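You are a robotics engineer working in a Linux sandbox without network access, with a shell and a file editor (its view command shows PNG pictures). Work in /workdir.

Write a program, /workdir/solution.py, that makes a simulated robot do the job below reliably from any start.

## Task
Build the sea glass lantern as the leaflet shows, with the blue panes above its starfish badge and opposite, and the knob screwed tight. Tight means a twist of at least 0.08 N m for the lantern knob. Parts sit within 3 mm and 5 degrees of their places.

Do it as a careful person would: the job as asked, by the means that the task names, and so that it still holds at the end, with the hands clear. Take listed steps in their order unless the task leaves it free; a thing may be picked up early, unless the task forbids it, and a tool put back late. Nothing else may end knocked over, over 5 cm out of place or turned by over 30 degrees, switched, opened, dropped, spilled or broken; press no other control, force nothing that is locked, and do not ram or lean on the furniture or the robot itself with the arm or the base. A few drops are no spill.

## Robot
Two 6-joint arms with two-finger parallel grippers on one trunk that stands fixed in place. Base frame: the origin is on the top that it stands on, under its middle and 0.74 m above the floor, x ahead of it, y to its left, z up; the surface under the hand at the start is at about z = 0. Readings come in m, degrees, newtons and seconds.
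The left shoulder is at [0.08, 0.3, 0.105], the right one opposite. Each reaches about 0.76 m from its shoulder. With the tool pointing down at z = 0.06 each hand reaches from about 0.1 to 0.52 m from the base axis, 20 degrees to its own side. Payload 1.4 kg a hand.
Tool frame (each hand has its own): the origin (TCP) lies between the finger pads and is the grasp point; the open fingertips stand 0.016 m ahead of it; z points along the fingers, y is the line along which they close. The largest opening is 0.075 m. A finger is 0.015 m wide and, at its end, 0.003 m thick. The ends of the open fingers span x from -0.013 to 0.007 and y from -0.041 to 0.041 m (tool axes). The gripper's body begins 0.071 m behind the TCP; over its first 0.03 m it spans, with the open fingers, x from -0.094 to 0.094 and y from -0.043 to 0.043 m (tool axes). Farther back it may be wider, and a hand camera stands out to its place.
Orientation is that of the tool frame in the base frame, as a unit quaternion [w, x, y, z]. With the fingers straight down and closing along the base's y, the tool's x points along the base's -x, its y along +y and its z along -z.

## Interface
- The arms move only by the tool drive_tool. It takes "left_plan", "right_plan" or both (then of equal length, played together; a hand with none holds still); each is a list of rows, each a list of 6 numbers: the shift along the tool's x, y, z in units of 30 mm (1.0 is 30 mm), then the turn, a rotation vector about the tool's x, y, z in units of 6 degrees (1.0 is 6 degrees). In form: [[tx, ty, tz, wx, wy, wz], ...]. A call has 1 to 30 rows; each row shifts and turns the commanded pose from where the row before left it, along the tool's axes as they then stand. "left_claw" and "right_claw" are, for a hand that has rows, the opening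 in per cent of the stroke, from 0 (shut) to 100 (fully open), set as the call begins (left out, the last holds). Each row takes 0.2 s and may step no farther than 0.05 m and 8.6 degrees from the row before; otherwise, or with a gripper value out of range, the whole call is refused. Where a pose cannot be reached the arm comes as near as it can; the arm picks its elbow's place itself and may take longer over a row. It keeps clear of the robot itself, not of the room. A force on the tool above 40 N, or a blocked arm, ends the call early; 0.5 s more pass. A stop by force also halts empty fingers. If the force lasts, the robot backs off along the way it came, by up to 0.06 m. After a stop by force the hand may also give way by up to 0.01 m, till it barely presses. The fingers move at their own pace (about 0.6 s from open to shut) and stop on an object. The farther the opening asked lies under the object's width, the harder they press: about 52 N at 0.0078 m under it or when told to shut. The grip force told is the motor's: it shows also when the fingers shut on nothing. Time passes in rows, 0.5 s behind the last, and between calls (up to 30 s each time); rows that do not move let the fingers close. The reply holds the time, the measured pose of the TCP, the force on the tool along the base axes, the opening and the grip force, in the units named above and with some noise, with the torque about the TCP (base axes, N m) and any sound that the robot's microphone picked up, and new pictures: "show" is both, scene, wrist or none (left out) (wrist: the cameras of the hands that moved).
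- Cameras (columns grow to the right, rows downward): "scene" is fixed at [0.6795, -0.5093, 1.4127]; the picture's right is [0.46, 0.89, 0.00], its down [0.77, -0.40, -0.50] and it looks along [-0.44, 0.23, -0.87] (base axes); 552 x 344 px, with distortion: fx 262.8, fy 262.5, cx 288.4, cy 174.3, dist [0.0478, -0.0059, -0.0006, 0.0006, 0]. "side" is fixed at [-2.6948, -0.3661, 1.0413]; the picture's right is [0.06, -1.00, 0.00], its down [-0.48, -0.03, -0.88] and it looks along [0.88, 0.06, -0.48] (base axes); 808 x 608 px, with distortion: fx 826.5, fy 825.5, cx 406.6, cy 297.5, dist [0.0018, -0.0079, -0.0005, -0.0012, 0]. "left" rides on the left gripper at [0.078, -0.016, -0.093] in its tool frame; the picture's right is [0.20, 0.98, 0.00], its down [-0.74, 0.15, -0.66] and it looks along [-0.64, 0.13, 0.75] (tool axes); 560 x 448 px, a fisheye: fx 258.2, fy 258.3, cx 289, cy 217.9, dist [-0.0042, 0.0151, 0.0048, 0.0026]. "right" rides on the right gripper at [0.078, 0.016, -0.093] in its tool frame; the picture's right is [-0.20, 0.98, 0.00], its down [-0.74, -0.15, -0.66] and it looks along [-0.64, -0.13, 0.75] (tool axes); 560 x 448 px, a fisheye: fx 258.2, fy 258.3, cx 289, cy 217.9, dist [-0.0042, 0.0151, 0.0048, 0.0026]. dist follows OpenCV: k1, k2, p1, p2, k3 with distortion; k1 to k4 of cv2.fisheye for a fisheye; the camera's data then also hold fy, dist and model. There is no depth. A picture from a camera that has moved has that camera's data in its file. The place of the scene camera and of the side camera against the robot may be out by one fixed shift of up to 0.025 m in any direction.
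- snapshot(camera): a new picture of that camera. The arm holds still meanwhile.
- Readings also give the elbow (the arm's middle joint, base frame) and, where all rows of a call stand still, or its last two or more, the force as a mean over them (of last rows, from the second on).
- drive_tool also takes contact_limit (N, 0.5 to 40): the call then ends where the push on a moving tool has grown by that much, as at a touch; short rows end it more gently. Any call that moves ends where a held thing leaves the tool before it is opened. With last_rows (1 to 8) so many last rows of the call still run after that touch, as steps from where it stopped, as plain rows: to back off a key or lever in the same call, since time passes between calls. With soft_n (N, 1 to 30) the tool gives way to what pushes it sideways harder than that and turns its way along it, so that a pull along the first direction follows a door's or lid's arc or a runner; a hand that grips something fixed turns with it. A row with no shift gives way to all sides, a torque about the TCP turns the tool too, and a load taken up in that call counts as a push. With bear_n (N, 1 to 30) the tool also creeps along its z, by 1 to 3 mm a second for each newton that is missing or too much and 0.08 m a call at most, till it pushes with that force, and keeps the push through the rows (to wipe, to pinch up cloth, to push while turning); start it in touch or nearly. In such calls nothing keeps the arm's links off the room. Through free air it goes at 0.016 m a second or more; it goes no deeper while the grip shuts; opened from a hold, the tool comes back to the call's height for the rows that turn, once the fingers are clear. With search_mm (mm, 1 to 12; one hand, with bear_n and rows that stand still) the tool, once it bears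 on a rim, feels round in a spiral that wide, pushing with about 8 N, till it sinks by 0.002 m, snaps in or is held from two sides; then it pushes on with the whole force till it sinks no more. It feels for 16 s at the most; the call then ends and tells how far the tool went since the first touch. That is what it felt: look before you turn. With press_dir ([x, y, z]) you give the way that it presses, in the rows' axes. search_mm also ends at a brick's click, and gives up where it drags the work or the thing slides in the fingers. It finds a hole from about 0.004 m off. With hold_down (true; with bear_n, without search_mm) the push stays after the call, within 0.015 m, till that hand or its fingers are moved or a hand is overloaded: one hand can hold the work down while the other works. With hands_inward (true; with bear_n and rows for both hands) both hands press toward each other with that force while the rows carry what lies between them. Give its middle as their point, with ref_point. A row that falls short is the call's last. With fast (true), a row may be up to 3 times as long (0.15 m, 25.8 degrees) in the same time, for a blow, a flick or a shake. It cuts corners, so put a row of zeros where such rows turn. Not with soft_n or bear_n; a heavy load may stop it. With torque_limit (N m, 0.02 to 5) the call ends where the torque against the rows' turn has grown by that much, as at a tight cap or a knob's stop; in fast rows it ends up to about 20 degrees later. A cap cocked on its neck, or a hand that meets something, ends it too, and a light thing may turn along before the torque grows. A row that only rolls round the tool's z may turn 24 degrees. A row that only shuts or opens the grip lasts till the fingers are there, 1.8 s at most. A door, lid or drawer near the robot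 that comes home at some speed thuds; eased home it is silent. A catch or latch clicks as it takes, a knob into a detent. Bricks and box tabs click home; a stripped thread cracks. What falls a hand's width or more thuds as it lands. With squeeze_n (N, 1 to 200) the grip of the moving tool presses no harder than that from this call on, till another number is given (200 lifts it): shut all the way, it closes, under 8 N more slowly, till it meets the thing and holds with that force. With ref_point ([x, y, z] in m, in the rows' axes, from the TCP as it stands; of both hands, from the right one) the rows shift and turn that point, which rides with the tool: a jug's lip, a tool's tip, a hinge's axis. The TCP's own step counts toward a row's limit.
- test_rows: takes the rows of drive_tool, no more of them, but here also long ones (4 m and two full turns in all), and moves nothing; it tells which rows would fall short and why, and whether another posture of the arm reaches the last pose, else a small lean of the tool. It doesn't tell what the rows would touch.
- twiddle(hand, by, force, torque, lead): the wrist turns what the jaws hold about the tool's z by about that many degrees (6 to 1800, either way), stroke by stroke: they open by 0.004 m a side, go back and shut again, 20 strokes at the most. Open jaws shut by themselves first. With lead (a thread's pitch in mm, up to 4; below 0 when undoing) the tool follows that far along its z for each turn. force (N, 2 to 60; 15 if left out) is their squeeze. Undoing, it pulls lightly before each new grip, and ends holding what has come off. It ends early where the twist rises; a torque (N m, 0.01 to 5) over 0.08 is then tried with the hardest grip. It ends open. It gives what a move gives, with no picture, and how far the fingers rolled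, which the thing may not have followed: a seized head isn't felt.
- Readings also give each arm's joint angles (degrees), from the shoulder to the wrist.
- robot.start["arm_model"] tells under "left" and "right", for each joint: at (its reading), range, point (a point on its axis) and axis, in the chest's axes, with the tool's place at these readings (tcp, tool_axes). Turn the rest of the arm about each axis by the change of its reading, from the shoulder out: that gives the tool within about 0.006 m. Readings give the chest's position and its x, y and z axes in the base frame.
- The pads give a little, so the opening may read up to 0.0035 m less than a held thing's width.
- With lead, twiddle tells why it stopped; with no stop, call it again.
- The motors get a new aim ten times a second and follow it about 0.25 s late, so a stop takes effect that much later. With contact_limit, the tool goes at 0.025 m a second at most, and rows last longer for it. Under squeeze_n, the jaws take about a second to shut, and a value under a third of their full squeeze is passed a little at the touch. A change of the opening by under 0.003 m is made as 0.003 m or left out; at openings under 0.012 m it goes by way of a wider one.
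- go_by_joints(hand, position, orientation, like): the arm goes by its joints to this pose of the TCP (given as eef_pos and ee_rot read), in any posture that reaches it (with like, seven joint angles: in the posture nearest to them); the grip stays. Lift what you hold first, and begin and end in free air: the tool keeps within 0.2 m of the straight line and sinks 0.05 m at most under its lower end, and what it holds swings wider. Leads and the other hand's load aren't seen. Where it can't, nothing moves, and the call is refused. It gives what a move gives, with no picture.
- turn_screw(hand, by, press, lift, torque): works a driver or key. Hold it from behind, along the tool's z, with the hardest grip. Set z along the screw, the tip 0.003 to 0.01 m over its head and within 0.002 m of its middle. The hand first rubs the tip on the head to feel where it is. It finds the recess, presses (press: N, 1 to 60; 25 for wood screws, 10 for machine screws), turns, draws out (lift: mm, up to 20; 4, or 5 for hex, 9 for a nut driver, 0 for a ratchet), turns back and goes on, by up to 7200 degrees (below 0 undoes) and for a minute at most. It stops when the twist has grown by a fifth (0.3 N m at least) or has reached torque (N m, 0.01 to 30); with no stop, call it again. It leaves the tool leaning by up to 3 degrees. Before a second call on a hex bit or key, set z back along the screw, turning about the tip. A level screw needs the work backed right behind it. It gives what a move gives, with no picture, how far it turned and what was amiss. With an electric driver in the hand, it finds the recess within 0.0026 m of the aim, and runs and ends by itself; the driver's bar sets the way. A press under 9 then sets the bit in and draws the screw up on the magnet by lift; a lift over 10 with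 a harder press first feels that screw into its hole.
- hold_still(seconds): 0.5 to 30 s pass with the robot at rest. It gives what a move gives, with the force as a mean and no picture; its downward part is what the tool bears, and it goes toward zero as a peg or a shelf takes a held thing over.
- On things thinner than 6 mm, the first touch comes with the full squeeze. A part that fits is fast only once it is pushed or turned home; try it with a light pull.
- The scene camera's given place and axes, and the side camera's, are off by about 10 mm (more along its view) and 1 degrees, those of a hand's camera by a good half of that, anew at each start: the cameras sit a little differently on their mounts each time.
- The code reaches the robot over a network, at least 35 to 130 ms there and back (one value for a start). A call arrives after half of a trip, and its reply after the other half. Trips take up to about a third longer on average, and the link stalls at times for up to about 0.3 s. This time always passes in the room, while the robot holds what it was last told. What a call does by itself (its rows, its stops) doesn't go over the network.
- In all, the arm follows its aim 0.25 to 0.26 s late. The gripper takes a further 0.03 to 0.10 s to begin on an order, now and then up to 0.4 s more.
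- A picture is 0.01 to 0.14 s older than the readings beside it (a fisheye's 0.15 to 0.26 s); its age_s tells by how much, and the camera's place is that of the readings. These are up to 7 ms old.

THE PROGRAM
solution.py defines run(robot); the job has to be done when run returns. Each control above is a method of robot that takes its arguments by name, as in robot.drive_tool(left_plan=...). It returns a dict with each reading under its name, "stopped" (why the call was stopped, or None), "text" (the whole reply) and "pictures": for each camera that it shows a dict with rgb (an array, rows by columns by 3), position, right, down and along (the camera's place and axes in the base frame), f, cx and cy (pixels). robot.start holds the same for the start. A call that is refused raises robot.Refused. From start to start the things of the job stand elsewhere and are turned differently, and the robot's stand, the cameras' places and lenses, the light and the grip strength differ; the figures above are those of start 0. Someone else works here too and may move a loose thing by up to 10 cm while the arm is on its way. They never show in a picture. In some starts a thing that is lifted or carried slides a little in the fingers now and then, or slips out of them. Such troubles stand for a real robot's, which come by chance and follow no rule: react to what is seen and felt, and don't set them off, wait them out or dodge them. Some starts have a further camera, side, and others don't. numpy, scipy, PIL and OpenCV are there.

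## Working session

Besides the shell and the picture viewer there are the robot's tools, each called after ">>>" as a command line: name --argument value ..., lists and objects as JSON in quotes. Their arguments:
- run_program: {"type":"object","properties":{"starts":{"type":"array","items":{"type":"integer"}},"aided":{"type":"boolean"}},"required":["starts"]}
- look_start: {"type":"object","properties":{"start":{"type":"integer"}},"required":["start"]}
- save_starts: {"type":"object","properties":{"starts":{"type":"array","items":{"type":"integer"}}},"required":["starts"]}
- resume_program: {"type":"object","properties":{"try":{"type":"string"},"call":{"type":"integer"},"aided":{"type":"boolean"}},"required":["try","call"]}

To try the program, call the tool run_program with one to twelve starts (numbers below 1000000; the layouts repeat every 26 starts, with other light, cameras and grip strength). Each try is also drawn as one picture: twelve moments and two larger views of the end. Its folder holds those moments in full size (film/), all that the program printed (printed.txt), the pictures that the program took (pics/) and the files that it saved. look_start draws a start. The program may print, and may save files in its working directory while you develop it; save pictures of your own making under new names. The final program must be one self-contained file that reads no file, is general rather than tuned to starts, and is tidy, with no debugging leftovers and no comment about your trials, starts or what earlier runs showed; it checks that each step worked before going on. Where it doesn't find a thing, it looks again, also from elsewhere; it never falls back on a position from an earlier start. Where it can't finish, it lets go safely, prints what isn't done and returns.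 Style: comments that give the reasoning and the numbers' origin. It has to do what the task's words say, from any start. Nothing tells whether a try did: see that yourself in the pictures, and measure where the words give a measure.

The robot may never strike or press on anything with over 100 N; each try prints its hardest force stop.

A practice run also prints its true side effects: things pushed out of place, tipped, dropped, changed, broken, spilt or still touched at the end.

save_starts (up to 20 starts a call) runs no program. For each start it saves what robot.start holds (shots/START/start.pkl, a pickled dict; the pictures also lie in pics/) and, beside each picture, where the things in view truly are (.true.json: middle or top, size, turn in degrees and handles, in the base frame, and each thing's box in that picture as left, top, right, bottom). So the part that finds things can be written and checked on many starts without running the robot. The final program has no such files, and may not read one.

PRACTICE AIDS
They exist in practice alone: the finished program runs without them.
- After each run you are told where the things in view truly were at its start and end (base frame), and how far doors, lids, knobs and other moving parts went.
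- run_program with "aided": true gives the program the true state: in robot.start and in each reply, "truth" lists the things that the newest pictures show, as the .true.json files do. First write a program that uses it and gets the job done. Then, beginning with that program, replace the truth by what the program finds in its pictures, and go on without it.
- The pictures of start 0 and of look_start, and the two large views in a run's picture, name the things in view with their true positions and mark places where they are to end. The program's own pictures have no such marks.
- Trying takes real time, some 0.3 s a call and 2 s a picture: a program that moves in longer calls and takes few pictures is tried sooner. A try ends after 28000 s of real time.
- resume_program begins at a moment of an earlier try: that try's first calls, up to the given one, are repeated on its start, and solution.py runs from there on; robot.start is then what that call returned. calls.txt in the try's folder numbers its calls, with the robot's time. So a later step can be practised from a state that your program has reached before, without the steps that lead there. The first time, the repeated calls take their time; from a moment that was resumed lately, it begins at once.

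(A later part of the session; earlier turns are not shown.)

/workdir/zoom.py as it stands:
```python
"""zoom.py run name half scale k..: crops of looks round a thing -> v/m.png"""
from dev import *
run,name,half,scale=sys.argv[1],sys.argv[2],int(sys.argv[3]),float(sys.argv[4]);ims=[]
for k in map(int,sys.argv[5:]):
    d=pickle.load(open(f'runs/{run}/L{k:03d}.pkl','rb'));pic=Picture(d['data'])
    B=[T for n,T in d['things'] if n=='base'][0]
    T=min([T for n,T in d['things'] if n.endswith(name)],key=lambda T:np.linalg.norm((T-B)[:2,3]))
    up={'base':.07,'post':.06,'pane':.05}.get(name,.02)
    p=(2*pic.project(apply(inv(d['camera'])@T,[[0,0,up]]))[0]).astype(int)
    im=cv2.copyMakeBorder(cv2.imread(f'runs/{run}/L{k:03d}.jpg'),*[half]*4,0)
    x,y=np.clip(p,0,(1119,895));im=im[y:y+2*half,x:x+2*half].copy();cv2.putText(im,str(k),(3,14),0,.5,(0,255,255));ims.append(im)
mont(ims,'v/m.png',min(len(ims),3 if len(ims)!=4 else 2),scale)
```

>>> run_program --starts '[137,138,139,140,141,142,143,144,146,148,149,155]'

```text
start 137: the program ran to its end; ended at 1046 s after 456 calls; force stops 0; side effects: none; picture: runs/025_start137/film.png
truly, at the start (base frame, m): lantern post middle [0.594, -0.456, 0.069], turned -43.0 degrees; lantern post middle [0.632, -0.415, 0.069], turned -43.0 degrees; lantern post middle [0.67, -0.374, 0.069], turned -43.0 degrees; lantern post middle [0.708, -0.333, 0.069], turned -43.0 degrees; blue mosaic pane middle [0.253, 0.117, 0.055], turned -45.0 degrees; green mosaic pane middle [0.134, -0.001, 0.055], turned -45.0 degrees; green mosaic pane middle [0.214, 0.078, 0.055], turned -45.0 degrees; blue mosaic pane middle [0.174, 0.038, 0.055], turned -45.0 degrees; brass candle holder middle [0.209, -0.063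, 0.019], turned -45.0 degrees; battery candle middle [0.26, -0.115, 0.037], turned -45.0 degrees; lantern top frame middle [0.337, -0.005, 0.013], turned -143.0 degrees; lantern roof middle [0.576, -0.268, 0.039], turned -43.0 degrees; lantern knob middle [0.481, -0.398, 0.024], turned -79.0 degrees; lantern base middle [0.398, -0.175, 0.019], turned -45.0 degrees; lantern post board middle [0.58, -0.329, 0.012], turned -43.0 degrees; lantern pane board middle [0.246, 0.006, 0.011], turned -45.0 degrees
truly, at the end (base frame, m): lantern post middle [0.33, -0.175, 0.075], turned 45.0 degrees; lantern post middle [0.398, -0.243, 0.075], turned 45.0 degrees; lantern post middle [0.398, -0.107, 0.075], turned 45.0 degrees; lantern post middle [0.466, -0.175, 0.075], turned 45.0 degrees; blue mosaic pane middle [0.364, -0.208, 0.079], turned 134.0 degrees; green mosaic pane middle [0.432, -0.209, 0.079], turned -136.0 degrees; green mosaic pane middle [0.365, -0.14, 0.079], turned -136.0 degrees; blue mosaic pane middle [0.432, -0.141, 0.079], turned 134.0 degrees; brass candle holder middle [0.398, -0.175, 0.043], turned 79.0 degrees; battery candle middle [0.398, -0.176, 0.065], turned 14.0 degrees; lantern top frame middle [0.398, -0.175, 0.132], turned -136.0 degrees; lantern roof middle [0.398, -0.175, 0.159], turned -47.0 degrees; lantern knob middle [0.398, -0.175, 0.197], turned -101.0 degrees; lantern base middle [0.398, -0.175, 0.019], turned -45.0 degrees; lantern pane board middle [0.246, 0.005, 0.011], turned -45.0 degrees; lantern post board middle [0.581, -0.33, 0.012], turned -43.0 degrees

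start 138: the program ran to its end; ended at 1039 s after 456 calls; force stops 0; side effects: none; picture: runs/025_start138/film.png
truly, at the start (base frame, m): lantern post middle [0.603, -0.468, 0.069], turned -43.0 degrees; lantern post middle [0.641, -0.427, 0.069], turned -43.0 degrees; lantern post middle [0.679, -0.386, 0.069], turned -43.0 degrees; lantern post middle [0.717, -0.345, 0.069], turned -43.0 degrees; blue mosaic pane middle [0.253, 0.117, 0.055], turned -45.0 degrees; green mosaic pane middle [0.134, -0.001, 0.055], turned -45.0 degrees; green mosaic pane middle [0.214, 0.078, 0.055], turned -45.0 degrees; blue mosaic pane middle [0.174, 0.038, 0.055], turned -45.0 degrees; brass candle holder middle [0.189, -0.084, 0.019], turned 118.0 degrees; battery candle middle [0.291, -0.105, 0.037], turned 138.0 degrees; lantern top frame middle [0.319, -0.004, 0.013], turned -45.0 degrees; lantern roof middle [0.585, -0.28, 0.039], turned -43.0 degrees; lantern knob middle [0.506, -0.386, 0.024], turned 124.0 degrees; lantern base middle [0.398, -0.175, 0.019], turned -45.0 degrees; lantern post board middle [0.59, -0.342, 0.012], turned -43.0 degrees; lantern pane board middle [0.246, 0.006, 0.011], turned -45.0 degrees
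truly, at the end (base frame, m): lantern post middle [0.33, -0.175, 0.075], turned 46.0 degrees; lantern post middle [0.398, -0.242, 0.075], turned 45.0 degrees; lantern post middle [0.398, -0.107, 0.075], turned 45.0 degrees; lantern post middle [0.466, -0.175, 0.075], turned 45.0 degrees; blue mosaic pane middle [0.364, -0.208, 0.079], turned 134.0 degrees; green mosaic pane middle [0.432, -0.209, 0.079], turned -136.0 degrees; green mosaic pane middle [0.365, -0.14, 0.079], turned -136.0 degrees; blue mosaic pane middle [0.432, -0.141, 0.079], turned 134.0 degrees; lantern top frame middle [0.398, -0.175, 0.132], turned -46.0 degrees; lantern roof middle [0.398, -0.175, 0.159], turned -47.0 degrees; lantern knob middle [0.398, -0.175, 0.197], turned 149.0 degrees; lantern base middle [0.398, -0.175, 0.019], turned -45.0 degrees; lantern pane board middle [0.247, 0.007, 0.011], turned -46.0 degrees; lantern post board middle [0.59, -0.342, 0.012], turned -43.0 degrees; lantern leaflet middle [0.594, -0.003, 0.133], turned -44.0 degrees

start 139: the program ran to its end; ended at 1187 s after 574 calls; force stops 0; side effects: none; picture: runs/025_start139/film.png
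truly, at the start (base frame, m): lantern post middle [0.581, -0.444, 0.069], turned -46.0 degrees; lantern post middle [0.621, -0.406, 0.069], turned -46.0 degrees; lantern post middle [0.661, -0.367, 0.069], turned -46.0 degrees; lantern post middle [0.702, -0.328, 0.069], turned -46.0 degrees; blue mosaic pane middle [0.257, 0.115, 0.055], turned -44.0 degrees; green mosaic pane middle [0.141, -0.007, 0.055], turned -44.0 degrees; green mosaic pane middle [0.219, 0.074, 0.055], turned -44.0 degrees; blue mosaic pane middle [0.18, 0.034, 0.055], turned -44.0 degrees; battery candle middle [0.272, -0.099, 0.037], turned -123.0 degrees; lantern top frame middle [0.326, -0.005, 0.013], turned -44.0 degrees; lantern roof middle [0.574, -0.255, 0.039], turned -46.0 degrees; lantern knob middle [0.502, -0.357, 0.024], turned 81.0 degrees; lantern base middle [0.398, -0.175, 0.019], turned -45.0 degrees; lantern post board middle [0.575, -0.317, 0.012], turned -46.0 degrees; lantern pane board middle [0.253, 0.003, 0.011], turned -44.0 degrees; lantern leaflet middle [0.611, 0.01, 0.133], turned -45.0 degrees
truly, at the end (base frame, m): lantern post middle [0.329, -0.176, 0.075], turned 45.0 degrees; lantern post middle [0.397, -0.245, 0.076], turned 45.0 degrees; lantern post middle [0.4, -0.106, 0.075], turned 45.0 degrees; lantern post middle [0.468, -0.173, 0.076], turned 45.0 degrees; blue mosaic pane middle [0.363, -0.21, 0.079], turned 134.0 degrees; green mosaic pane middle [0.43, -0.212, 0.087], turned -133.0 degrees; green mosaic pane middle [0.364, -0.141, 0.079], turned -135.0 degrees; blue mosaic pane middle [0.434, -0.139, 0.079], turned 136.0 degrees; battery candle middle [0.397, -0.176, 0.065], turned -113.0 degrees; lantern top frame middle [0.401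, -0.172, 0.141], turned -135.0 degrees; lantern roof middle [0.574, -0.256, 0.039], turned -46.0 degrees; lantern knob middle [0.503, -0.358, 0.024], turned 81.0 degrees; lantern base middle [0.398, -0.175, 0.019], turned -45.0 degrees; lantern pane board middle [0.252, 0.002, 0.011], turned -44.0 degrees; lantern post board middle [0.575, -0.317, 0.012], turned -46.0 degrees; lantern leaflet middle [0.611, 0.01, 0.133], turned -45.0 degrees
Stopped: top frame: the top frame does not go in. Not done: fit 1 x top frame, fit 1 x roof, fit 1 x knob, tighten the knob

start 140: the program ran to its end; ended at 1177 s after 560 calls; force stops 0; side effects: none; picture: runs/025_start140/film.png
truly, at the start (base frame, m): lantern post middle [0.587, -0.454, 0.069], turned -45.0 degrees; lantern post middle [0.626, -0.414, 0.069], turned -45.0 degrees; lantern post middle [0.666, -0.375, 0.069], turned -45.0 degrees; lantern post middle [0.706, -0.335, 0.069], turned -45.0 degrees; blue mosaic pane middle [0.253, 0.117, 0.055], turned -45.0 degrees; green mosaic pane middle [0.134, -0.001, 0.055], turned -45.0 degrees; green mosaic pane middle [0.214, 0.078, 0.055], turned -45.0 degrees; blue mosaic pane middle [0.174, 0.038, 0.055], turned -45.0 degrees; brass candle holder middle [0.209, -0.063, 0.019], turned -45.0 degrees; battery candle middle [0.26, -0.115, 0.037], turned -45.0 degrees; lantern top frame middle [0.303, -0.006, 0.013], turned 132.0 degrees; lantern roof middle [0.576, -0.265, 0.039], turned -45.0 degrees; lantern knob middle [0.407, -0.398, 0.016], turned -76.0 degrees; lantern base middle [0.398, -0.175, 0.019], turned -45.0 degrees; lantern post board middle [0.578, -0.327, 0.012], turned -45.0 degrees; lantern pane board middle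 [0.246, 0.006, 0.011], turned -45.0 degrees
truly, at the end (base frame, m): lantern post middle [0.33, -0.177, 0.076], turned 45.0 degrees; lantern post middle [0.397, -0.245, 0.076], turned 45.0 degrees; lantern post middle [0.401, -0.105, 0.076], turned 45.0 degrees; lantern post middle [0.468, -0.173, 0.076], turned 45.0 degrees; blue mosaic pane middle [0.363, -0.212, 0.08], turned 135.0 degrees; green mosaic pane middle [0.43, -0.212, 0.087], turned -133.0 degrees; green mosaic pane middle [0.362, -0.144, 0.087], turned -133.0 degrees; blue mosaic pane middle [0.435, -0.139, 0.079], turned 135.0 degrees; battery candle middle [0.397, -0.174, 0.065], turned -105.0 degrees; lantern top frame middle [0.398, -0.174, 0.142], turned 136.0 degrees; lantern roof middle [0.577, -0.265, 0.039], turned -45.0 degrees; lantern knob middle [0.407, -0.398, 0.016], turned -76.0 degrees; lantern base middle [0.398, -0.175, 0.019], turned -45.0 degrees; lantern pane board middle [0.247, 0.007, 0.011], turned -46.0 degrees; lantern post board middle [0.579, -0.327, 0.012], turned -45.0 degrees; lantern leaflet middle [0.568, 0.042, 0.133], turned -48.0 degrees
Stopped: top frame: the top frame does not go in. Not done: fit 1 x top frame, fit 1 x roof, fit 1 x knob, tighten the knob

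start 141: the program ran to its end; ended at 1009 s after 442 calls; force stops 0; side effects: none; picture: runs/025_start141/film.png
truly, at the start (base frame, m): lantern post middle [0.587, -0.454, 0.069], turned -45.0 degrees; lantern post middle [0.626, -0.414, 0.069], turned -45.0 degrees; lantern post middle [0.666, -0.375, 0.069], turned -45.0 degrees; lantern post middle [0.706, -0.335, 0.069], turned -45.0 degrees; blue mosaic pane middle [0.253, 0.117, 0.055], turned -45.0 degrees; green mosaic pane middle [0.134, -0.001, 0.055], turned -45.0 degrees; green mosaic pane middle [0.214, 0.078, 0.055], turned -45.0 degrees; blue mosaic pane middle [0.174, 0.038, 0.055], turned -45.0 degrees; brass candle holder middle [0.209, -0.063, 0.019], turned -45.0 degrees; battery candle middle [0.21, -0.151, 0.033], turned 115.0 degrees; lantern top frame middle [0.32, -0.032, 0.013], turned -131.0 degrees; lantern roof middle [0.576, -0.265, 0.039], turned -45.0 degrees; lantern knob middle [0.451, -0.363, 0.024], turned -39.0 degrees; lantern base middle [0.398, -0.175, 0.019], turned -45.0 degrees; lantern post board middle [0.578, -0.327, 0.012], turned -45.0 degrees; lantern pane board middle [0.246, 0.006, 0.011], turned -45.0 degrees
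truly, at the end (base frame, m): lantern post middle [0.33, -0.175, 0.075], turned 46.0 degrees; lantern post middle [0.398, -0.242, 0.075], turned 45.0 degrees; lantern post middle [0.398, -0.107, 0.075], turned 45.0 degrees; lantern post middle [0.466, -0.175, 0.075], turned 45.0 degrees; blue mosaic pane middle [0.364, -0.208, 0.079], turned 134.0 degrees; green mosaic pane middle [0.432, -0.209, 0.079], turned -136.0 degrees; green mosaic pane middle [0.365, -0.14, 0.079], turned -136.0 degrees; blue mosaic pane middle [0.432, -0.141, 0.079], turned 134.0 degrees; battery candle middle [0.399, -0.174, 0.065], turned -175.0 degrees; lantern top frame middle [0.398, -0.175, 0.132], turned -136.0 degrees; lantern roof middle [0.398, -0.175, 0.159], turned -47.0 degrees; lantern knob middle [0.398, -0.175, 0.197], turned 2.0 degrees; lantern base middle [0.398, -0.175, 0.019], turned -45.0 degrees; lantern pane board middle [0.246, 0.006, 0.011], turned -45.0 degrees; lantern post board middle [0.579, -0.327, 0.012], turned -45.0 degrees; lantern leaflet middle [0.612, -0.005, 0.133], turned -46.0 degrees

start 142: the program ran to its end; ended at 1038 s after 455 calls; force stops 0; side effects: none; picture: runs/025_start142/film.png
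truly, at the start (base frame, m): lantern post middle [0.587, -0.454, 0.069], turned -45.0 degrees; lantern post middle [0.626, -0.414, 0.069], turned -45.0 degrees; lantern post middle [0.666, -0.375, 0.069], turned -45.0 degrees; lantern post middle [0.706, -0.335, 0.069], turned -45.0 degrees; blue mosaic pane middle [0.253, 0.117, 0.055], turned -45.0 degrees; green mosaic pane middle [0.134, -0.001, 0.055], turned -45.0 degrees; green mosaic pane middle [0.214, 0.078, 0.055], turned -45.0 degrees; blue mosaic pane middle [0.174, 0.038, 0.055], turned -45.0 degrees; brass candle holder middle [0.209, -0.063, 0.019], turned -45.0 degrees; battery candle middle [0.254, -0.135, 0.037], turned 96.0 degrees; lantern top frame middle [0.319, -0.004, 0.013], turned -45.0 degrees; lantern roof middle [0.554, -0.261, 0.039], turned 59.0 degrees; lantern knob middle [0.488, -0.4, 0.024], turned -131.0 degrees; lantern base middle [0.398, -0.175, 0.019], turned -45.0 degrees; lantern post board middle [0.578, -0.327, 0.012], turned -45.0 degrees; lantern pane board middle [0.246, 0.006, 0.011], turned -45.0 degrees
truly, at the end (base frame, m): lantern post middle [0.33, -0.174, 0.075], turned 46.0 degrees; lantern post middle [0.398, -0.243, 0.075], turned 45.0 degrees; lantern post middle [0.398, -0.107, 0.075], turned 45.0 degrees; lantern post middle [0.466, -0.175, 0.075], turned 45.0 degrees; blue mosaic pane middle [0.364, -0.208, 0.079], turned 134.0 degrees; green mosaic pane middle [0.432, -0.209, 0.079], turned -136.0 degrees; green mosaic pane middle [0.365, -0.14, 0.079], turned -136.0 degrees; blue mosaic pane middle [0.433, -0.141, 0.079], turned 134.0 degrees; battery candle middle [0.397, -0.174, 0.065], turned -6.0 degrees; lantern top frame middle [0.398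, -0.175, 0.132], turned -46.0 degrees; lantern roof middle [0.398, -0.175, 0.159], turned 43.0 degrees; lantern knob middle [0.398, -0.175, 0.197], turned 177.0 degrees; lantern base middle [0.398, -0.175, 0.019], turned -45.0 degrees; lantern pane board middle [0.247, 0.006, 0.011], turned -46.0 degrees; lantern post board middle [0.579, -0.327, 0.012], turned -45.0 degrees; lantern leaflet middle [0.647, -0.042, 0.133], turned -44.0 degrees

start 143: the program ran to its end; ended at 1165 s after 531 calls; force stops 0; side effects: none; picture: runs/025_start143/film.png
truly, at the start (base frame, m): lantern post middle [0.593, -0.456, 0.069], turned -41.0 degrees; lantern post middle [0.63, -0.413, 0.069], turned -41.0 degrees; lantern post middle [0.667, -0.371, 0.069], turned -41.0 degrees; lantern post middle [0.704, -0.329, 0.069], turned -41.0 degrees; blue mosaic pane middle [0.253, 0.117, 0.055], turned -45.0 degrees; green mosaic pane middle [0.134, -0.001, 0.055], turned -45.0 degrees; green mosaic pane middle [0.214, 0.078, 0.055], turned -45.0 degrees; blue mosaic pane middle [0.174, 0.038, 0.055], turned -45.0 degrees; brass candle holder middle [0.226, -0.051, 0.019], turned -130.0 degrees; battery candle middle [0.177, -0.093, 0.037], turned 47.0 degrees; lantern top frame middle [0.319, -0.004, 0.013], turned -45.0 degrees; lantern roof middle [0.57, -0.268, 0.039], turned -41.0 degrees; lantern knob middle [0.443, -0.367, 0.024], turned -88.0 degrees; lantern base middle [0.398, -0.175, 0.019], turned -45.0 degrees; lantern post board middle [0.576, -0.329, 0.012], turned -41.0 degrees; lantern pane board middle [0.246, 0.006, 0.011], turned -45.0 degrees
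truly, at the end (base frame, m): lantern post middle [0.348, -0.164, 0.075], turned 34.0 degrees; lantern post middle [0.401, -0.244, 0.075], turned 34.0 degrees; lantern post middle [0.502, -0.074, 0.009], turned 149.0 degrees; lantern post middle [0.481, -0.191, 0.075], turned 34.0 degrees; blue mosaic pane middle [0.374, -0.204, 0.079], turned 123.0 degrees; green mosaic pane middle [0.441, -0.218, 0.079], turned -147.0 degrees; green mosaic pane middle [0.389, -0.137, 0.079], turned -147.0 degrees; blue mosaic pane middle [0.555, -0.167, 0.019], turned -21.0 degrees; battery candle middle [0.414, -0.176, 0.065], turned -66.0 degrees; lantern top frame middle [0.414, -0.178, 0.132], turned 33.0 degrees; lantern roof middle [0.414, -0.178, 0.159], turned -58.0 degrees; lantern knob middle [0.414, -0.178, 0.197], turned -61.0 degrees; lantern base middle [0.414, -0.178, 0.019], turned -56.0 degrees; lantern pane board middle [0.246, 0.006, 0.011], turned -45.0 degrees; lantern post board middle [0.577, -0.33, 0.012], turned -41.0 degrees; lantern leaflet middle [0.588, 0.018, 0.133], turned -46.0 degrees

start 144: the program ran to its end; ended at 1104 s after 473 calls; force stops 0; side effects: none; picture: runs/025_start144/film.png
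truly, at the start (base frame, m): lantern post middle [0.587, -0.454, 0.069], turned -45.0 degrees; lantern post middle [0.626, -0.414, 0.069], turned -45.0 degrees; lantern post middle [0.666, -0.375, 0.069], turned -45.0 degrees; lantern post middle [0.706, -0.335, 0.069], turned -45.0 degrees; blue mosaic pane middle [0.253, 0.117, 0.055], turned -45.0 degrees; green mosaic pane middle [0.134, -0.001, 0.055], turned -45.0 degrees; green mosaic pane middle [0.214, 0.078, 0.055], turned -45.0 degrees; blue mosaic pane middle [0.174, 0.038, 0.055], turned -45.0 degrees; brass candle holder middle [0.209, -0.063, 0.019], turned -45.0 degrees; battery candle middle [0.269, -0.102, 0.037], turned 126.0 degrees; lantern top frame middle [0.319, -0.004, 0.013], turned -45.0 degrees; lantern roof middle [0.602, -0.264, 0.039], turned -134.0 degrees; lantern knob middle [0.46, -0.366, 0.024], turned 141.0 degrees; lantern base middle [0.398, -0.175, 0.019], turned -45.0 degrees; lantern post board middle [0.578, -0.327, 0.012], turned -45.0 degrees; lantern pane board middle [0.246, 0.006, 0.011], turned -45.0 degrees
truly, at the end (base frame, m): lantern post middle [0.33, -0.174, 0.075], turned 45.0 degrees; lantern post middle [0.398, -0.243, 0.075], turned 45.0 degrees; lantern post middle [0.398, -0.107, 0.075], turned 45.0 degrees; lantern post middle [0.466, -0.175, 0.075], turned 45.0 degrees; blue mosaic pane middle [0.364, -0.208, 0.079], turned 134.0 degrees; green mosaic pane middle [0.432, -0.209, 0.079], turned -136.0 degrees; green mosaic pane middle [0.365, -0.14, 0.079], turned -136.0 degrees; blue mosaic pane middle [0.433, -0.141, 0.079], turned 134.0 degrees; lantern top frame middle [0.398, -0.175, 0.132], turned -46.0 degrees; lantern roof middle [0.398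, -0.175, 0.159], turned -137.0 degrees; lantern knob middle [0.398, -0.175, 0.197], turned 162.0 degrees; lantern base middle [0.398, -0.175, 0.019], turned -45.0 degrees; lantern pane board middle [0.246, 0.006, 0.011], turned -45.0 degrees; lantern post board middle [0.579, -0.327, 0.012], turned -45.0 degrees; lantern leaflet middle [0.578, 0.046, 0.133], turned -45.0 degrees

start 146: the program ran to its end; ended at 1091 s after 467 calls; force stops 0; side effects: none; picture: runs/025_start146/film.png
truly, at the start (base frame, m): lantern post middle [0.587, -0.454, 0.069], turned -45.0 degrees; lantern post middle [0.626, -0.414, 0.069], turned -45.0 degrees; lantern post middle [0.666, -0.375, 0.069], turned -45.0 degrees; lantern post middle [0.706, -0.335, 0.069], turned -45.0 degrees; blue mosaic pane middle [0.253, 0.117, 0.055], turned -45.0 degrees; green mosaic pane middle [0.134, -0.001, 0.055], turned -45.0 degrees; green mosaic pane middle [0.214, 0.078, 0.055], turned -45.0 degrees; blue mosaic pane middle [0.174, 0.038, 0.055], turned -45.0 degrees; brass candle holder middle [0.209, -0.063, 0.019], turned -45.0 degrees; battery candle middle [0.237, -0.211, 0.019], turned -39.0 degrees; lantern top frame middle [0.319, -0.004, 0.013], turned -45.0 degrees; lantern roof middle [0.576, -0.265, 0.039], turned -45.0 degrees; lantern knob middle [0.496, -0.381, 0.024], turned -83.0 degrees; lantern base middle [0.398, -0.175, 0.019], turned -45.0 degrees; lantern post board middle [0.578, -0.327, 0.012], turned -45.0 degrees; lantern pane board middle [0.246, 0.006, 0.011], turned -45.0 degrees
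truly, at the end (base frame, m): lantern post middle [0.33, -0.174, 0.075], turned 45.0 degrees; lantern post middle [0.398, -0.242, 0.075], turned 45.0 degrees; lantern post middle [0.398, -0.107, 0.075], turned 45.0 degrees; lantern post middle [0.466, -0.175, 0.075], turned 45.0 degrees; blue mosaic pane middle [0.364, -0.208, 0.079], turned 134.0 degrees; green mosaic pane middle [0.432, -0.209, 0.079], turned -136.0 degrees; green mosaic pane middle [0.365, -0.14, 0.079], turned -136.0 degrees; blue mosaic pane middle [0.433, -0.141, 0.079], turned 134.0 degrees; battery candle middle [0.397, -0.173, 0.065], turned -19.0 degrees; lantern top frame middle [0.398, -0.175, 0.132], turned -46.0 degrees; lantern roof middle [0.398, -0.175, 0.159], turned -47.0 degrees; lantern knob middle [0.398, -0.175, 0.197], turned -51.0 degrees; lantern base middle [0.398, -0.175, 0.019], turned -45.0 degrees; lantern pane board middle [0.246, 0.006, 0.011], turned -45.0 degrees; lantern leaflet middle [0.554, 0.042, 0.133], turned -44.0 degrees; lantern post board middle [0.579, -0.327, 0.012], turned -45.0 degrees

start 148: the program ran to its end; ended at 1076 s after 476 calls; force stops 0; side effects: none; picture: runs/025_start148/film.png
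truly, at the start (base frame, m): lantern post middle [0.587, -0.454, 0.069], turned -45.0 degrees; lantern post middle [0.626, -0.414, 0.069], turned -45.0 degrees; lantern post middle [0.666, -0.375, 0.069], turned -45.0 degrees; lantern post middle [0.706, -0.335, 0.069], turned -45.0 degrees; blue mosaic pane middle [0.253, 0.117, 0.055], turned -45.0 degrees; green mosaic pane middle [0.134, -0.001, 0.055], turned -45.0 degrees; green mosaic pane middle [0.214, 0.078, 0.055], turned -45.0 degrees; blue mosaic pane middle [0.174, 0.038, 0.055], turned -45.0 degrees; brass candle holder middle [0.175, -0.097, 0.019], turned 68.0 degrees; battery candle middle [0.26, -0.115, 0.037], turned -45.0 degrees; lantern top frame middle [0.319, -0.004, 0.013], turned -45.0 degrees; lantern roof middle [0.576, -0.265, 0.039], turned -45.0 degrees; lantern knob middle [0.431, -0.334, 0.024], turned -22.0 degrees; lantern base middle [0.398, -0.175, 0.019], turned -45.0 degrees; lantern post board middle [0.578, -0.327, 0.012], turned -45.0 degrees; lantern pane board middle [0.246, 0.006, 0.011], turned -45.0 degrees
truly, at the end (base frame, m): lantern post middle [0.33, -0.174, 0.075], turned 45.0 degrees; lantern post middle [0.398, -0.243, 0.075], turned 45.0 degrees; lantern post middle [0.398, -0.107, 0.075], turned 45.0 degrees; lantern post middle [0.466, -0.175, 0.075], turned 45.0 degrees; blue mosaic pane middle [0.364, -0.208, 0.079], turned 134.0 degrees; green mosaic pane middle [0.432, -0.209, 0.079], turned -136.0 degrees; green mosaic pane middle [0.365, -0.14, 0.079], turned -136.0 degrees; blue mosaic pane middle [0.432, -0.141, 0.079], turned 134.0 degrees; brass candle holder middle [0.398, -0.174, 0.043], turned -24.0 degrees; battery candle middle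 [0.397, -0.174, 0.065], turned -144.0 degrees; lantern top frame middle [0.398, -0.175, 0.132], turned -46.0 degrees; lantern roof middle [0.398, -0.175, 0.159], turned -47.0 degrees; lantern knob middle [0.398, -0.175, 0.197], turned -15.0 degrees; lantern base middle [0.398, -0.175, 0.019], turned -45.0 degrees; lantern pane board middle [0.246, 0.006, 0.011], turned -45.0 degrees; lantern post board middle [0.579, -0.327, 0.012], turned -45.0 degrees

start 149: the program crashed; ended at 355 s after 156 calls; force stops 0; side effects: lantern candle is still touched; picture: runs/025_start149/film.png
truly, at the start (base frame, m): lantern post middle [0.587, -0.454, 0.069], turned -45.0 degrees; lantern post middle [0.626, -0.414, 0.069], turned -45.0 degrees; lantern post middle [0.666, -0.375, 0.069], turned -45.0 degrees; lantern post middle [0.706, -0.335, 0.069], turned -45.0 degrees; blue mosaic pane middle [0.253, 0.117, 0.055], turned -45.0 degrees; green mosaic pane middle [0.134, -0.001, 0.055], turned -45.0 degrees; green mosaic pane middle [0.214, 0.078, 0.055], turned -45.0 degrees; blue mosaic pane middle [0.174, 0.038, 0.055], turned -45.0 degrees; brass candle holder middle [0.261, -0.094, 0.019], turned -131.0 degrees; battery candle middle [0.185, -0.172, 0.019], turned -43.0 degrees; lantern top frame middle [0.329, 0.013, 0.013], turned 133.0 degrees; lantern roof middle [0.516, -0.307, 0.039], turned 136.0 degrees; lantern knob middle [0.394, -0.408, 0.016], turned -12.0 degrees; lantern base middle [0.398, -0.175, 0.019], turned -45.0 degrees; lantern post board middle [0.578, -0.327, 0.012], turned -45.0 degrees; lantern pane board middle [0.246, 0.006, 0.011], turned -45.0 degrees
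truly, at the end (base frame, m): lantern post middle [0.587, -0.454, 0.069], turned -45.0 degrees; lantern post middle [0.626, -0.414, 0.069], turned -45.0 degrees; lantern post middle [0.666, -0.375, 0.069], turned -45.0 degrees; lantern post middle [0.706, -0.335, 0.069], turned -45.0 degrees; blue mosaic pane middle [0.253, 0.117, 0.055], turned -45.0 degrees; green mosaic pane middle [0.134, -0.001, 0.055], turned -45.0 degrees; green mosaic pane middle [0.214, 0.078, 0.055], turned -45.0 degrees; blue mosaic pane middle [0.174, 0.038, 0.055], turned -45.0 degrees; brass candle holder middle [0.399, -0.175, 0.043], turned -25.0 degrees; battery candle middle [0.366, -0.226, 0.176], turned -29.0 degrees; lantern top frame middle [0.329, 0.013, 0.013], turned 133.0 degrees; lantern roof middle [0.516, -0.307, 0.039], turned 136.0 degrees; lantern knob middle [0.394, -0.408, 0.016], turned -12.0 degrees; lantern base middle [0.398, -0.175, 0.019], turned -45.0 degrees; lantern pane board middle [0.246, 0.006, 0.011], turned -45.0 degrees; lantern post board middle [0.578, -0.327, 0.012], turned -45.0 degrees
Traceback (most recent call last):
  File "solution.py", line 2485, in run
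    job.build()
    ~~~~~~~~~^^
  File "solution.py", line 2460, in build
    self.fit(*self.todo[0])
    ~~~~~~~~^^^^^^^^^^^^^^^
  File "solution.py", line 2316, in fit
    self.recover(thing, handling, seat, count % 2 == 0)
    ~~~~~~~~~~~~^^^^^^^^^^^^^^^^^^^^^^^^^^^^^^^^^^^^^^^
  File "solution.py", line 2288, in recover
    self.park(thing, handling)
    ~~~~~~~~~^^^^^^^^^^^^^^^^^
  File "solution.py", line 2257, in park
    costs = [rate_seat(self.planner, thing, rest, handling, hold, 1)[0].min() for rest in rests]
             ~~~~~~~~~^^^^^^^^^^^^^^^^^^^^^^^^^^^^^^^^^^^^^^^^^^^^^^
  File "solution.py", line 1961, in rate_seat
    return rate_grips(planner, thing, seat.pose(), handling, grips, seat.clear + 4 * MM, seat.drop, leeway)
  File "solution.py", line 1938, in rate_grips
    room[left] = planner.clearance(top[left], handling.width, obstacles)
                 ~~~~~~~~~~~~~~~~~^^^^^^^^^^^^^^^^^^^^^^^^^^^^^^^^^^^^^^
  File "solution.py", line 1422, in clearance
    share = np.clip(own @ upper[..., None] / (upper[0] @ upper[0]), 0, 1)
                                              ~~~~~^^^
IndexError: index 0 is out of bounds for axis 0 with size 0

start 155: the program ran to its end; ended at 1133 s after 497 calls; force stops 0; side effects: none; picture: runs/025_start155/film.png
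truly, at the start (base frame, m): lantern post middle [0.587, -0.454, 0.069], turned -45.0 degrees; lantern post middle [0.626, -0.414, 0.069], turned -45.0 degrees; lantern post middle [0.666, -0.375, 0.069], turned -45.0 degrees; lantern post middle [0.706, -0.335, 0.069], turned -45.0 degrees; blue mosaic pane middle [0.253, 0.117, 0.055], turned -45.0 degrees; green mosaic pane middle [0.134, -0.001, 0.055], turned -45.0 degrees; green mosaic pane middle [0.214, 0.078, 0.055], turned -45.0 degrees; blue mosaic pane middle [0.174, 0.038, 0.055], turned -45.0 degrees; battery candle middle [0.193, -0.178, 0.019], turned 139.0 degrees; lantern top frame middle [0.319, -0.004, 0.013], turned -45.0 degrees; lantern roof middle [0.611, -0.284, 0.039], turned -132.0 degrees; lantern knob middle [0.464, -0.301, 0.024], turned 22.0 degrees; lantern base middle [0.398, -0.175, 0.019], turned -45.0 degrees; lantern post board middle [0.578, -0.327, 0.012], turned -45.0 degrees; lantern pane board middle [0.246, 0.006, 0.011], turned -45.0 degrees; lantern leaflet middle [0.577, 0.043, 0.133], turned -45.0 degrees
truly, at the end (base frame, m): lantern post middle [0.33, -0.174, 0.075], turned 46.0 degrees; lantern post middle [0.398, -0.242, 0.075], turned 45.0 degrees; lantern post middle [0.398, -0.107, 0.075], turned 45.0 degrees; lantern post middle [0.466, -0.175, 0.075], turned 45.0 degrees; blue mosaic pane middle [0.364, -0.208, 0.079], turned 134.0 degrees; green mosaic pane middle [0.432, -0.209, 0.079], turned -136.0 degrees; green mosaic pane middle [0.365, -0.14, 0.079], turned -136.0 degrees; blue mosaic pane middle [0.432, -0.141, 0.079], turned 134.0 degrees; battery candle middle [0.398, -0.174, 0.065], turned -162.0 degrees; lantern top frame middle [0.398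, -0.175, 0.132], turned -46.0 degrees; lantern roof middle [0.398, -0.175, 0.159], turned -137.0 degrees; lantern knob middle [0.398, -0.175, 0.197], turned -8.0 degrees; lantern base middle [0.398, -0.175, 0.019], turned -45.0 degrees; lantern pane board middle [0.246, 0.006, 0.011], turned -45.0 degrees; lantern post board middle [0.579, -0.326, 0.012], turned -45.0 degrees; lantern leaflet middle [0.577, 0.043, 0.133], turned -45.0 degrees
```

```bash
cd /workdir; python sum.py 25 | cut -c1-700
```

```text
137(L7) t1046:  hol can pos pos pos pos pan pan pan <17N#203>x6 pan fra roo kno DONE strokes 22 last 0.1/2.4 0.11/2.1 0.39/1.9 0.4/1.8
138(L8) t1039:  hol [#19 candle holder is not where it was] {candle holder moved 31.9 tilt 1} can posx2 posx2 pos pos pan pan pan pan fra roo kno DONE strokes 22 last 0.1/2.4 0.05/2.2 0.37/1.8 0.27/1.8
139(L9) t1187:  hol can pos pos pos pos pan pan pan pan frax6 [#256 top frame does not go in]x8 [#308 top frame does not go in]x11 [#380 top frame does not go in]x10 [#439 top frame does not go in] [#444 no place to lay top frame down]x10 [#504 top frame does not go in] [#509 no place to lay top frame down]x10 [#567 top frame does not go in] GAVE UP top frame: the top frame does not go in
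140(L10) t1177:  hol can pos pos pos pos pan pan pan pan frax6 [#250 top frame does not go in]x8 [#297 top frame does not go in]x11 [#371 top frame does not go in]x10 [#424 top frame does not go in] [#428 no place to lay top frame down]x10 [#494 top frame does not go in] [#498 no place to lay top frame down]x10 [#553 top frame does not go in] GAVE UP top frame: the top frame does not go in
141(L11) t1009:  hol can pos posx2 posx2 pos <17N#134>x2 pan pan pan pan fra roo kno DONE strokes 22 last 0.09/2.3 0.05/2.0 0.21/1.9 0.35/1.8
142(L12) t1038:  hol can posx2 posx3 pos pos pan pan pan pan fra roo knox3 DONE strokes 22 last 0.07/2.5 0.08/2.2 0.21/2.0 0.3/1.9
143(L13) t1165:  hol can pos pos posx2 posx2 pan [#143 blue pane is not where it was] {blue pane moved 13.0 tilt 1} pan pan pan <16N#248> [#254 it does not sit in its place] fra [#296 top frame slipped out of fingers] {top frame moved 184.7 tilt 1} roo kno {knob moved 58.8 tilt 1} DONE strokes 23 last 0.09/2.6 0.11/2.4 0.33/2.1 0.59/1.9
144(L14) t1104:  hol can {candle moved 24.2 tilt 3} pos [#55 hand finds no way to take post to its place] [#69 hand finds no way to take post to its place] pos pos pos pan pan pan pan fra roo knox2 DONE strokes 22 last 0.1/3.0 0.09/2.6 0.25/2.2 0.35/2.2
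146(L16) t1091:  hol can(rest)x2 posx2 pos pos pos panx2 pan pan pan fra roo kno DONE strokes 22 last 0.04/2.8 0.06/2.4 0.44/2.1 0.35/2.1
148(L18) t1076:  hol can pos posx2 posx2 pos pan [#138 blue pane is not where it was] pan pan pan fra roo knox3 DONE strokes 22 last 0.05/2.8 0.05/2.5 0.2/2.2 0.34/2.2
149(L19) t355:  hol [#20 candle holder is not where it was] {candle holder moved 59.4 tilt 1} can(rest)x7 [#109 candle does not go in]x8 [#152 candle does not go in] ERR           ~~~~~~~~~~~~~~~~~^^^^^^^^^^^^^^^^^^^^^^^^^^^^^^^^^^^^^^
  File "solution.py", line 1422, in clearance
    share = np.clip(own @ upper[..., None] / (upper[0] @ upper[0]), 0, 1)
                                              ~~~~~^^^
IndexError: index 0 is out of bounds for axis 0 with size 0
155(L25) t1133:  hol can(rest)x3 pos pos pos pos pan pan pan pan fra [#253 top frame slipped out of fingers] {top frame moved 107.7 tilt 0} [#271 top frame slipped out of fingers] {top frame moved 16.2 tilt 3} roo kno DONE strokes 22 last 0.09/2.8 0.07/2.5 0.21/2.3 0.3/2.2
```

```bash
cd /workdir && awk '/===== green pane/{c++} c>=1' runs/025_start139/log.txt | grep -v 'seed\|sync=1' | head -95 | cut -c1-190
```

```text
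===== green pane
choose green pane cost 1.3 tilt 30 height 87 goal 1 [ 0.   -0.    1.    0.43 -0.22  0.03]
  #173 t393 rows 30 right_c=29.3 F [ 0. -0.  1.] w 22.3/0 dq [-0.1  0.  -0.2  0.5  0.5  0.3] 
   L72  frame 0.95(1.1) board 0.42 pane 0.93 pane 0.74(1.0)
  #174 t395 rows 6  F [1. 0. 1.] w 22.3/0 dq [ 0.1 -0.4  0.1  0.6 -0.3 -0.3] 
   L73  frame 0.94 board 0.44 pane 0.92 pane 0.79
  #175 t397 rows 6  F [ 0. -0.  1.] w 22.3/0 dq [-0.1 -0.2 -0.2  0.5 -0.2 -0.2] 
grip miss [-1.42 -1.03 -1.7 ]
  #176 t398 rows 3  F [ 0. -0.  0.] w 22.3/0 dq [-0.1 -0.1  0.1 -0.  -0.  -0. ] 
  #177 t400 rows 6 right_c=0 squeeze=40 F [-0. -1. -0.] w 3.4/36 dq [ 0.1 -0.1  0.  -0.2  0.1 -0.1] 
  #178 t402 rows 7  F [ 1. -0. -3.] w 3.4/37 dq [ 0.   0.2  0.3 -0.6 -0.   0.1] 
   L74  frame 1.00 board 0.50(1.0) pane 0.98(1.1) pane 0.88(1.2)
in hand [-0.13  0.06  1.4   0.07  0.32 -0.09] opening 0.0034
  #180 t408 rows 21  F [-1. -1. -1.] w 3.4/36 dq [-0.1 -0.7  0.6  0.7  0.5  0.4] 
   L75  base 0.92 leafl 0.77 roof 0.76 frame 0.94 board 0.67 pane 0.96 pane 1.00 pane 0.92 board 0.93 post 0.77 post 0.81 post 0.81 holde 0.79 candl 0.93 knob 0.99
ST arrive [ -0.8  -4.  124.8] [ 3.7 -2.9 -0.2] sd [0.4 0.2 0.3]
TRIAL [0. 0.]
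  #181 t410 rows 7  F [-4.  0. -4.] w 3.4/36 dq [-0.1 -0.4  0.6  0.3  0.3  0.3] 
   L76  base 1.00 leafl 0.76 roof 0.75 frame 0.92 board 0.65 pane 0.96 pane 1.00 pane 0.90 board 0.94 post 0.69 post 0.82 post 0.85 post 0.91 holde 0.84 candl 0.90 knob 0.98
ST hover [ -0.3  -0.2 111.6] [ 2.4 -1.5  0. ] sd [0.3 0.2 0.3]
  #182 t412 rows 6  F [-1. -0.  1.] w 3.4/37 dq [ 0.  -0.6  0.7 -0.   0.   0. ] 
ST nudge 107 [ -0.8  -0.1 107.8] [ 1.9 -1.2  0.1] sd [0.3 0.2 0.4]
  #183 t414 rows 4  F [-4.  0. -4.] w 3.4/36 dq [-0.1 -0.5  0.6 -0.   0.   0. ] 
ST nudge 107 [  1.   -0.3 106.5] [ 1.7 -1.2 -0.1] sd [0.3 0.3 0.4]
  #184 t415 rows 4  F [-2. -1. -3.] w 3.4/36 dq [-0.  -0.   0.1  0.  -0.   0.1] 
ST nudge 107 [  0.7   2.1 108.6] [ 2.  -1.4  0.1] sd [0.4 0.3 0.4]
  #185 t417 rows 5  F [3. 1. 1.] w 3.4/37 dq [-0.1  0.1  0.1  0.  -0.1 -0. ] 
ST nudge 107 [  0.2  -0.7 105.6] [ 1.5 -1.  -0. ] sd [0.4 0.4 0.5]
  #186 t419 rows 8  F [-3. -1. -3.] w 3.4/36 dq [-0.1 -0.3  0.2 -0.  -0.   0. ] 
ST nudge 97 [-0.4 -0.1 97.3] [ 0.5 -0.3  0.1] sd [0.5 0.4 0.6]
  #187 t421 rows 6  F [-0. -0.  0.] w 3.4/37 dq [ 0.1 -0.5  0.3 -0.  -0.1  0.1] 
ST nudge 93 [-1.3  0.2 93.6] [-0.   0.1  0.1] sd [0.5 0.5 0.6]
  #188 t422 rows 6  F [-0.  0. -0.] w 3.4/36 dq [ 0.  -0.3  0.4 -0.   0.  -0. ] 
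ST nudge 89 [ 0.7 -0.3 87.9] [-0.8  0.6 -0.1] sd [0.5 0.5 0.6]
  #189 t424 rows 8  F [4. 0. 1.] w 3.4/37 dq [ 0.1 -0.2  0.5  0.6 -0.  -0. ] 
   L77  base 1.00 leafl 0.70 roof 0.80(1.3) frame 0.94 board 0.75 pane 0.92 pane 1.00 pane 0.93 pane 1.00(1.4) board 0.99 post 0.86(1.4) post 0.63 post 0.93 post 0.88 holde 0.71 candl 0.89 k
ST down 70 [-1.3 -1.  68.4] [-0.3  0.2  0.1] sd [0.3 0.2 0.3]
  #190 t430 rows 22  F [-1. -1. 13.] w 3.4/37 dq [-0.1 -0.6 -0.4  1.3  0.1 -0. ] 
   L78  base 0.93 leafl 0.72 roof 0.92(1.9) frame 0.69(1.3) pane 0.75 pane 0.70 board 0.85 post 0.43 post 0.62(2.1) post 0.74(2.5) knob 0.97
ST down -1 [-1.3  1.9  6.3] [ 0.5 -0.5  1.2] sd [0.4 0.2 0.3]
  #191 t431 rows 2 right_c=29.3 F [ 0. -0.  4.] w 22.3/0 dq [-0.1 -0.5  0.2  0.5  0.1 -0. ] 
  #192 t433 rows 8  F [-1.  0. -2.] w 22.3/0 dq [-0.3 -0.1  0.4 -0.7  0.1 -0. ] 
   L79  base 0.92 leafl 0.69 roof 0.90 frame 0.92 board 0.51 pane 0.90 pane 0.72 pane 0.92 pane 0.69 board 0.93 post 0.43 post 0.76 post 0.71 post 0.47 knob 0.99
ST left [-0.1 -0.1 -0.1] [-0.1 -0.2  0.9] sd [1.  1.  0.8]
CHECKPOINT 9 call 192
===== green pane
choose green pane cost 1.1 tilt 25 height 87 goal 1 [ 0.   -0.    1.    0.36 -0.15  0.03]
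  #194 t439 rows 18 right_c=29.3 F [-2. -3. -1.] w 22.3/0 dq [ 0.1 -0.2  0.4 -0.9  0.5  0.5] 
   L80  frame 1.00 board 0.51 pane 0.95(2.6)
  #195 t441 rows 6  F [1. 0. 1.] w 22.3/0 dq [-0.   0.1 -0.3  0.6  0.2 -0.3] 
   L81  frame 1.00(1.2) board 0.54(1.1) pane 0.96
  #196 t443 rows 7  F [1. 1. 2.] w 22.3/0 dq [ 0.1 -0.2 -0.   0.2  0.1 -0. ] 
grip miss [ 0.73 -2.3  -2.04]
  #197 t444 rows 3  F [0. 2. 2.] w 22.3/0 dq [-0.  -0.1  0.1 -0.3 -0.   0. ] 
  #198 t446 rows 6 right_c=0 squeeze=40 F [-2. -4. -0.] w 3.4/36 dq [ 0.2  0.  -0.1 -0.2  0.  -0.1] 
  #199 t448 rows 7  F [-1. -2. -3.] w 3.4/37 dq [ 0.1 -0.2  0.7 -0.9 -0.   0. ] 
   L82  frame 1.00 board 0.56(2.3) pane 0.95(2.2)
in hand [-3.65  0.19  1.72  0.12  0.83  0.08] opening 0.0034
  #201 t454 rows 17  F [2. 1. 1.] w 3.4/37 dq [-0.3  0.6 -0.9  1.4 -0.6 -0.8] 
   L83  base 0.79 leafl 0.81 roof 0.83 frame 0.98(1.1) board 0.75 pane 0.73 pane 0.90 pane 0.94 pane 0.66 board 0.90 post 0.68 post 0.40 post 0.69 post 0.26 holde 0.83 candl 0.91 knob 0.97
ST arrive [  0.6  -1.2 125.1] [ 4.6 -1.6  0.5] sd [0.4 0.2 0.4]
TRIAL [0. 0.]
  #202 t456 rows 7  F [-2. -1. -2.] w 3.4/37 dq [-0.2  0.1 -0.2  0.8 -0.6 -0.6] 
   L84  base 0.93 leafl 0.75 roof 0.84 frame 0.99 board 0.76 pane 0.71 pane 0.72 pane 0.97 pane 0.72 board 0.88 post 0.68 post 0.49 post 0.72 post 0.45 holde 0.86 candl 0.91 knob 0.97
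ST hover [  1.2  -0.9 111.9] [ 2.7 -1.1 -0. ] sd [0.3 0.2 0.3]
  #203 t458 rows 6  F [-0. -1.  1.] w 3.4/36 dq [-0.  -0.3  0.1 -0.2  0.   0. ] 
ST nudge 107 [ -1.4  -0.9 107.6] [ 1.9 -0.8  0.4] sd [0.4 0.3 0.4]
  #204 t459 rows 4  F [-3. -1. -3.] w 3.4/36 dq [-0.  -0.1  0.2 -0.1 -0.1  0. ] 
ST nudge 107 [  0.4   0.1 105.7] [ 1.6 -0.7  0.2] sd [0.4 0.3 0.4]
  #205 t461 rows 8  F [-1. -0. -0.] w 3.4/36 dq [ 0.1 -0.3  0.1 -0.1  0.1 -0. ] 
ST nudge 97 [-0.4  0.3 98.3] [ 0.4 -0.4  0.4] sd [0.4 0.4 0.5]
  #206 t462 rows 4  F [-1. -0. -0.] w 3.4/36 dq [-0.1 -0.3  0.3 -0.1 -0.1  0. ] 
ST nudge 97 [ 0.7 -1.  96. ] [-0.  -0.2  0.1] sd [0.5 0.4 0.5]
  #207 t464 rows 4  F [-4. -2. -4.] w 3.4/36 dq [-0.1 -0.1  0.3 -0.1 -0.1  0.1] 
ST nudge 97 [-0.5  0.6 96.5] [ 0.1 -0.2  0.3] sd [0.5 0.4 0.5]
  #208 t465 rows 5  F [-2. -1. -2.] w 3.4/37 dq [-0.  -0.2  0.  -0.1 -0.1  0. ] 
ST nudge 93 [ 0.1  0.5 94.3] [-0.3 -0.   0.2] sd [0.5 0.4 0.6]
  #209 t467 rows 6  F [-3. -1. -2.] w 3.4/36 dq [-0.1 -0.1  0.1 -0.1 -0.  -0. ] 
ST nudge 89 [ 0.4 -0.4 88.3] [-1.3  0.3  0.2] sd [0.5 0.5 0.6]
  #210 t469 rows 8  F [3. 2. 2.] w 3.4/36 dq [-0.   0.3 -0.2  0.9  0.  -0.2] 
   L85  base 0.79 leafl 0.71 roof 0.90 frame 0.97 board 0.70 pane 0.39 pane 0.71 pane 0.97 pane 0.57 board 0.97 post 0.61 post 0.34 post 0.70 post 0.54 holde 0.78 candl 0.94 knob 1.00
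ST down 70 [ 0.  -1.9 68.9] [-0.5  0.  -0. ] sd [0.3 0.2 0.3]
  #211 t474 rows 21  F [2. 1. 1.] w 3.4/36 dq [ 0.   0.1 -0.2  0.9  0.1  0. ] 
   L86  base 0.76 leafl 0.70 roof 0.55 frame 0.96 board 0.78 pane 0.39 pane 0.65 board 0.73 post 0.64 post 0.35 post 0.84 post 0.29 knob 0.95
ST down -1 [ 0.3 -0.4 -0.4] [-0.2 -0.1 -0.1] sd [0.3 0.2 0.3]
  #212 t476 rows 2 right_c=29.3 F [1. 1. 1.] w 22.3/0 dq [ 0.1  0.1 -0.2  0.8  0.1 -0. ] 
  #213 t478 rows 8  F [-0.  1. -2.] w 22.3/0 dq [ 0.   0.1  0.5 -0.7  0.5  0.5] 
   L87  base 0.80 leafl 0.70 roof 0.87 frame 0.97 board 0.80 pane 0.44 pane 0.79 pane 0.90 pane 0.71 board 0.92 post 0.70 post 0.27 post 0.67 post 0.50 candl 0.99 knob 0.98
ST left [ 0. -0.  0.] [-0.   0.1  0.1] sd [1.  1.  0.8]
CHECKPOINT 10 call 213
===== top frame
choose top frame cost 4.1 tilt -20 height 21 goal 1 [ 0.   -0.    1.    0.4  -0.18  0.13]
  #215 t485 rows 24 right_c=58.7 F [-6. -4. -2.] w 44.4/0 dq [-0.1 -0.1 -0.3  0.1  0.5 -0.8] 
   L88  base 0.82(1.6) leafl 0.83(2.0) frame 0.94(1.3) board 0.66(1.3) pane 0.53 pane 0.99 post 0.44 post 0.72(1.3)
  #216 t487 rows 8  F [6. 3. 0.] w 44.4/0 dq [-0.1  0.   0.4  0.1  0.4 -0.3] 
```

```bash
cd /workdir && python zoom.py 025_start139 base 230 1.35 76 77 78 79 83 87
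```

```text
(no output)
```

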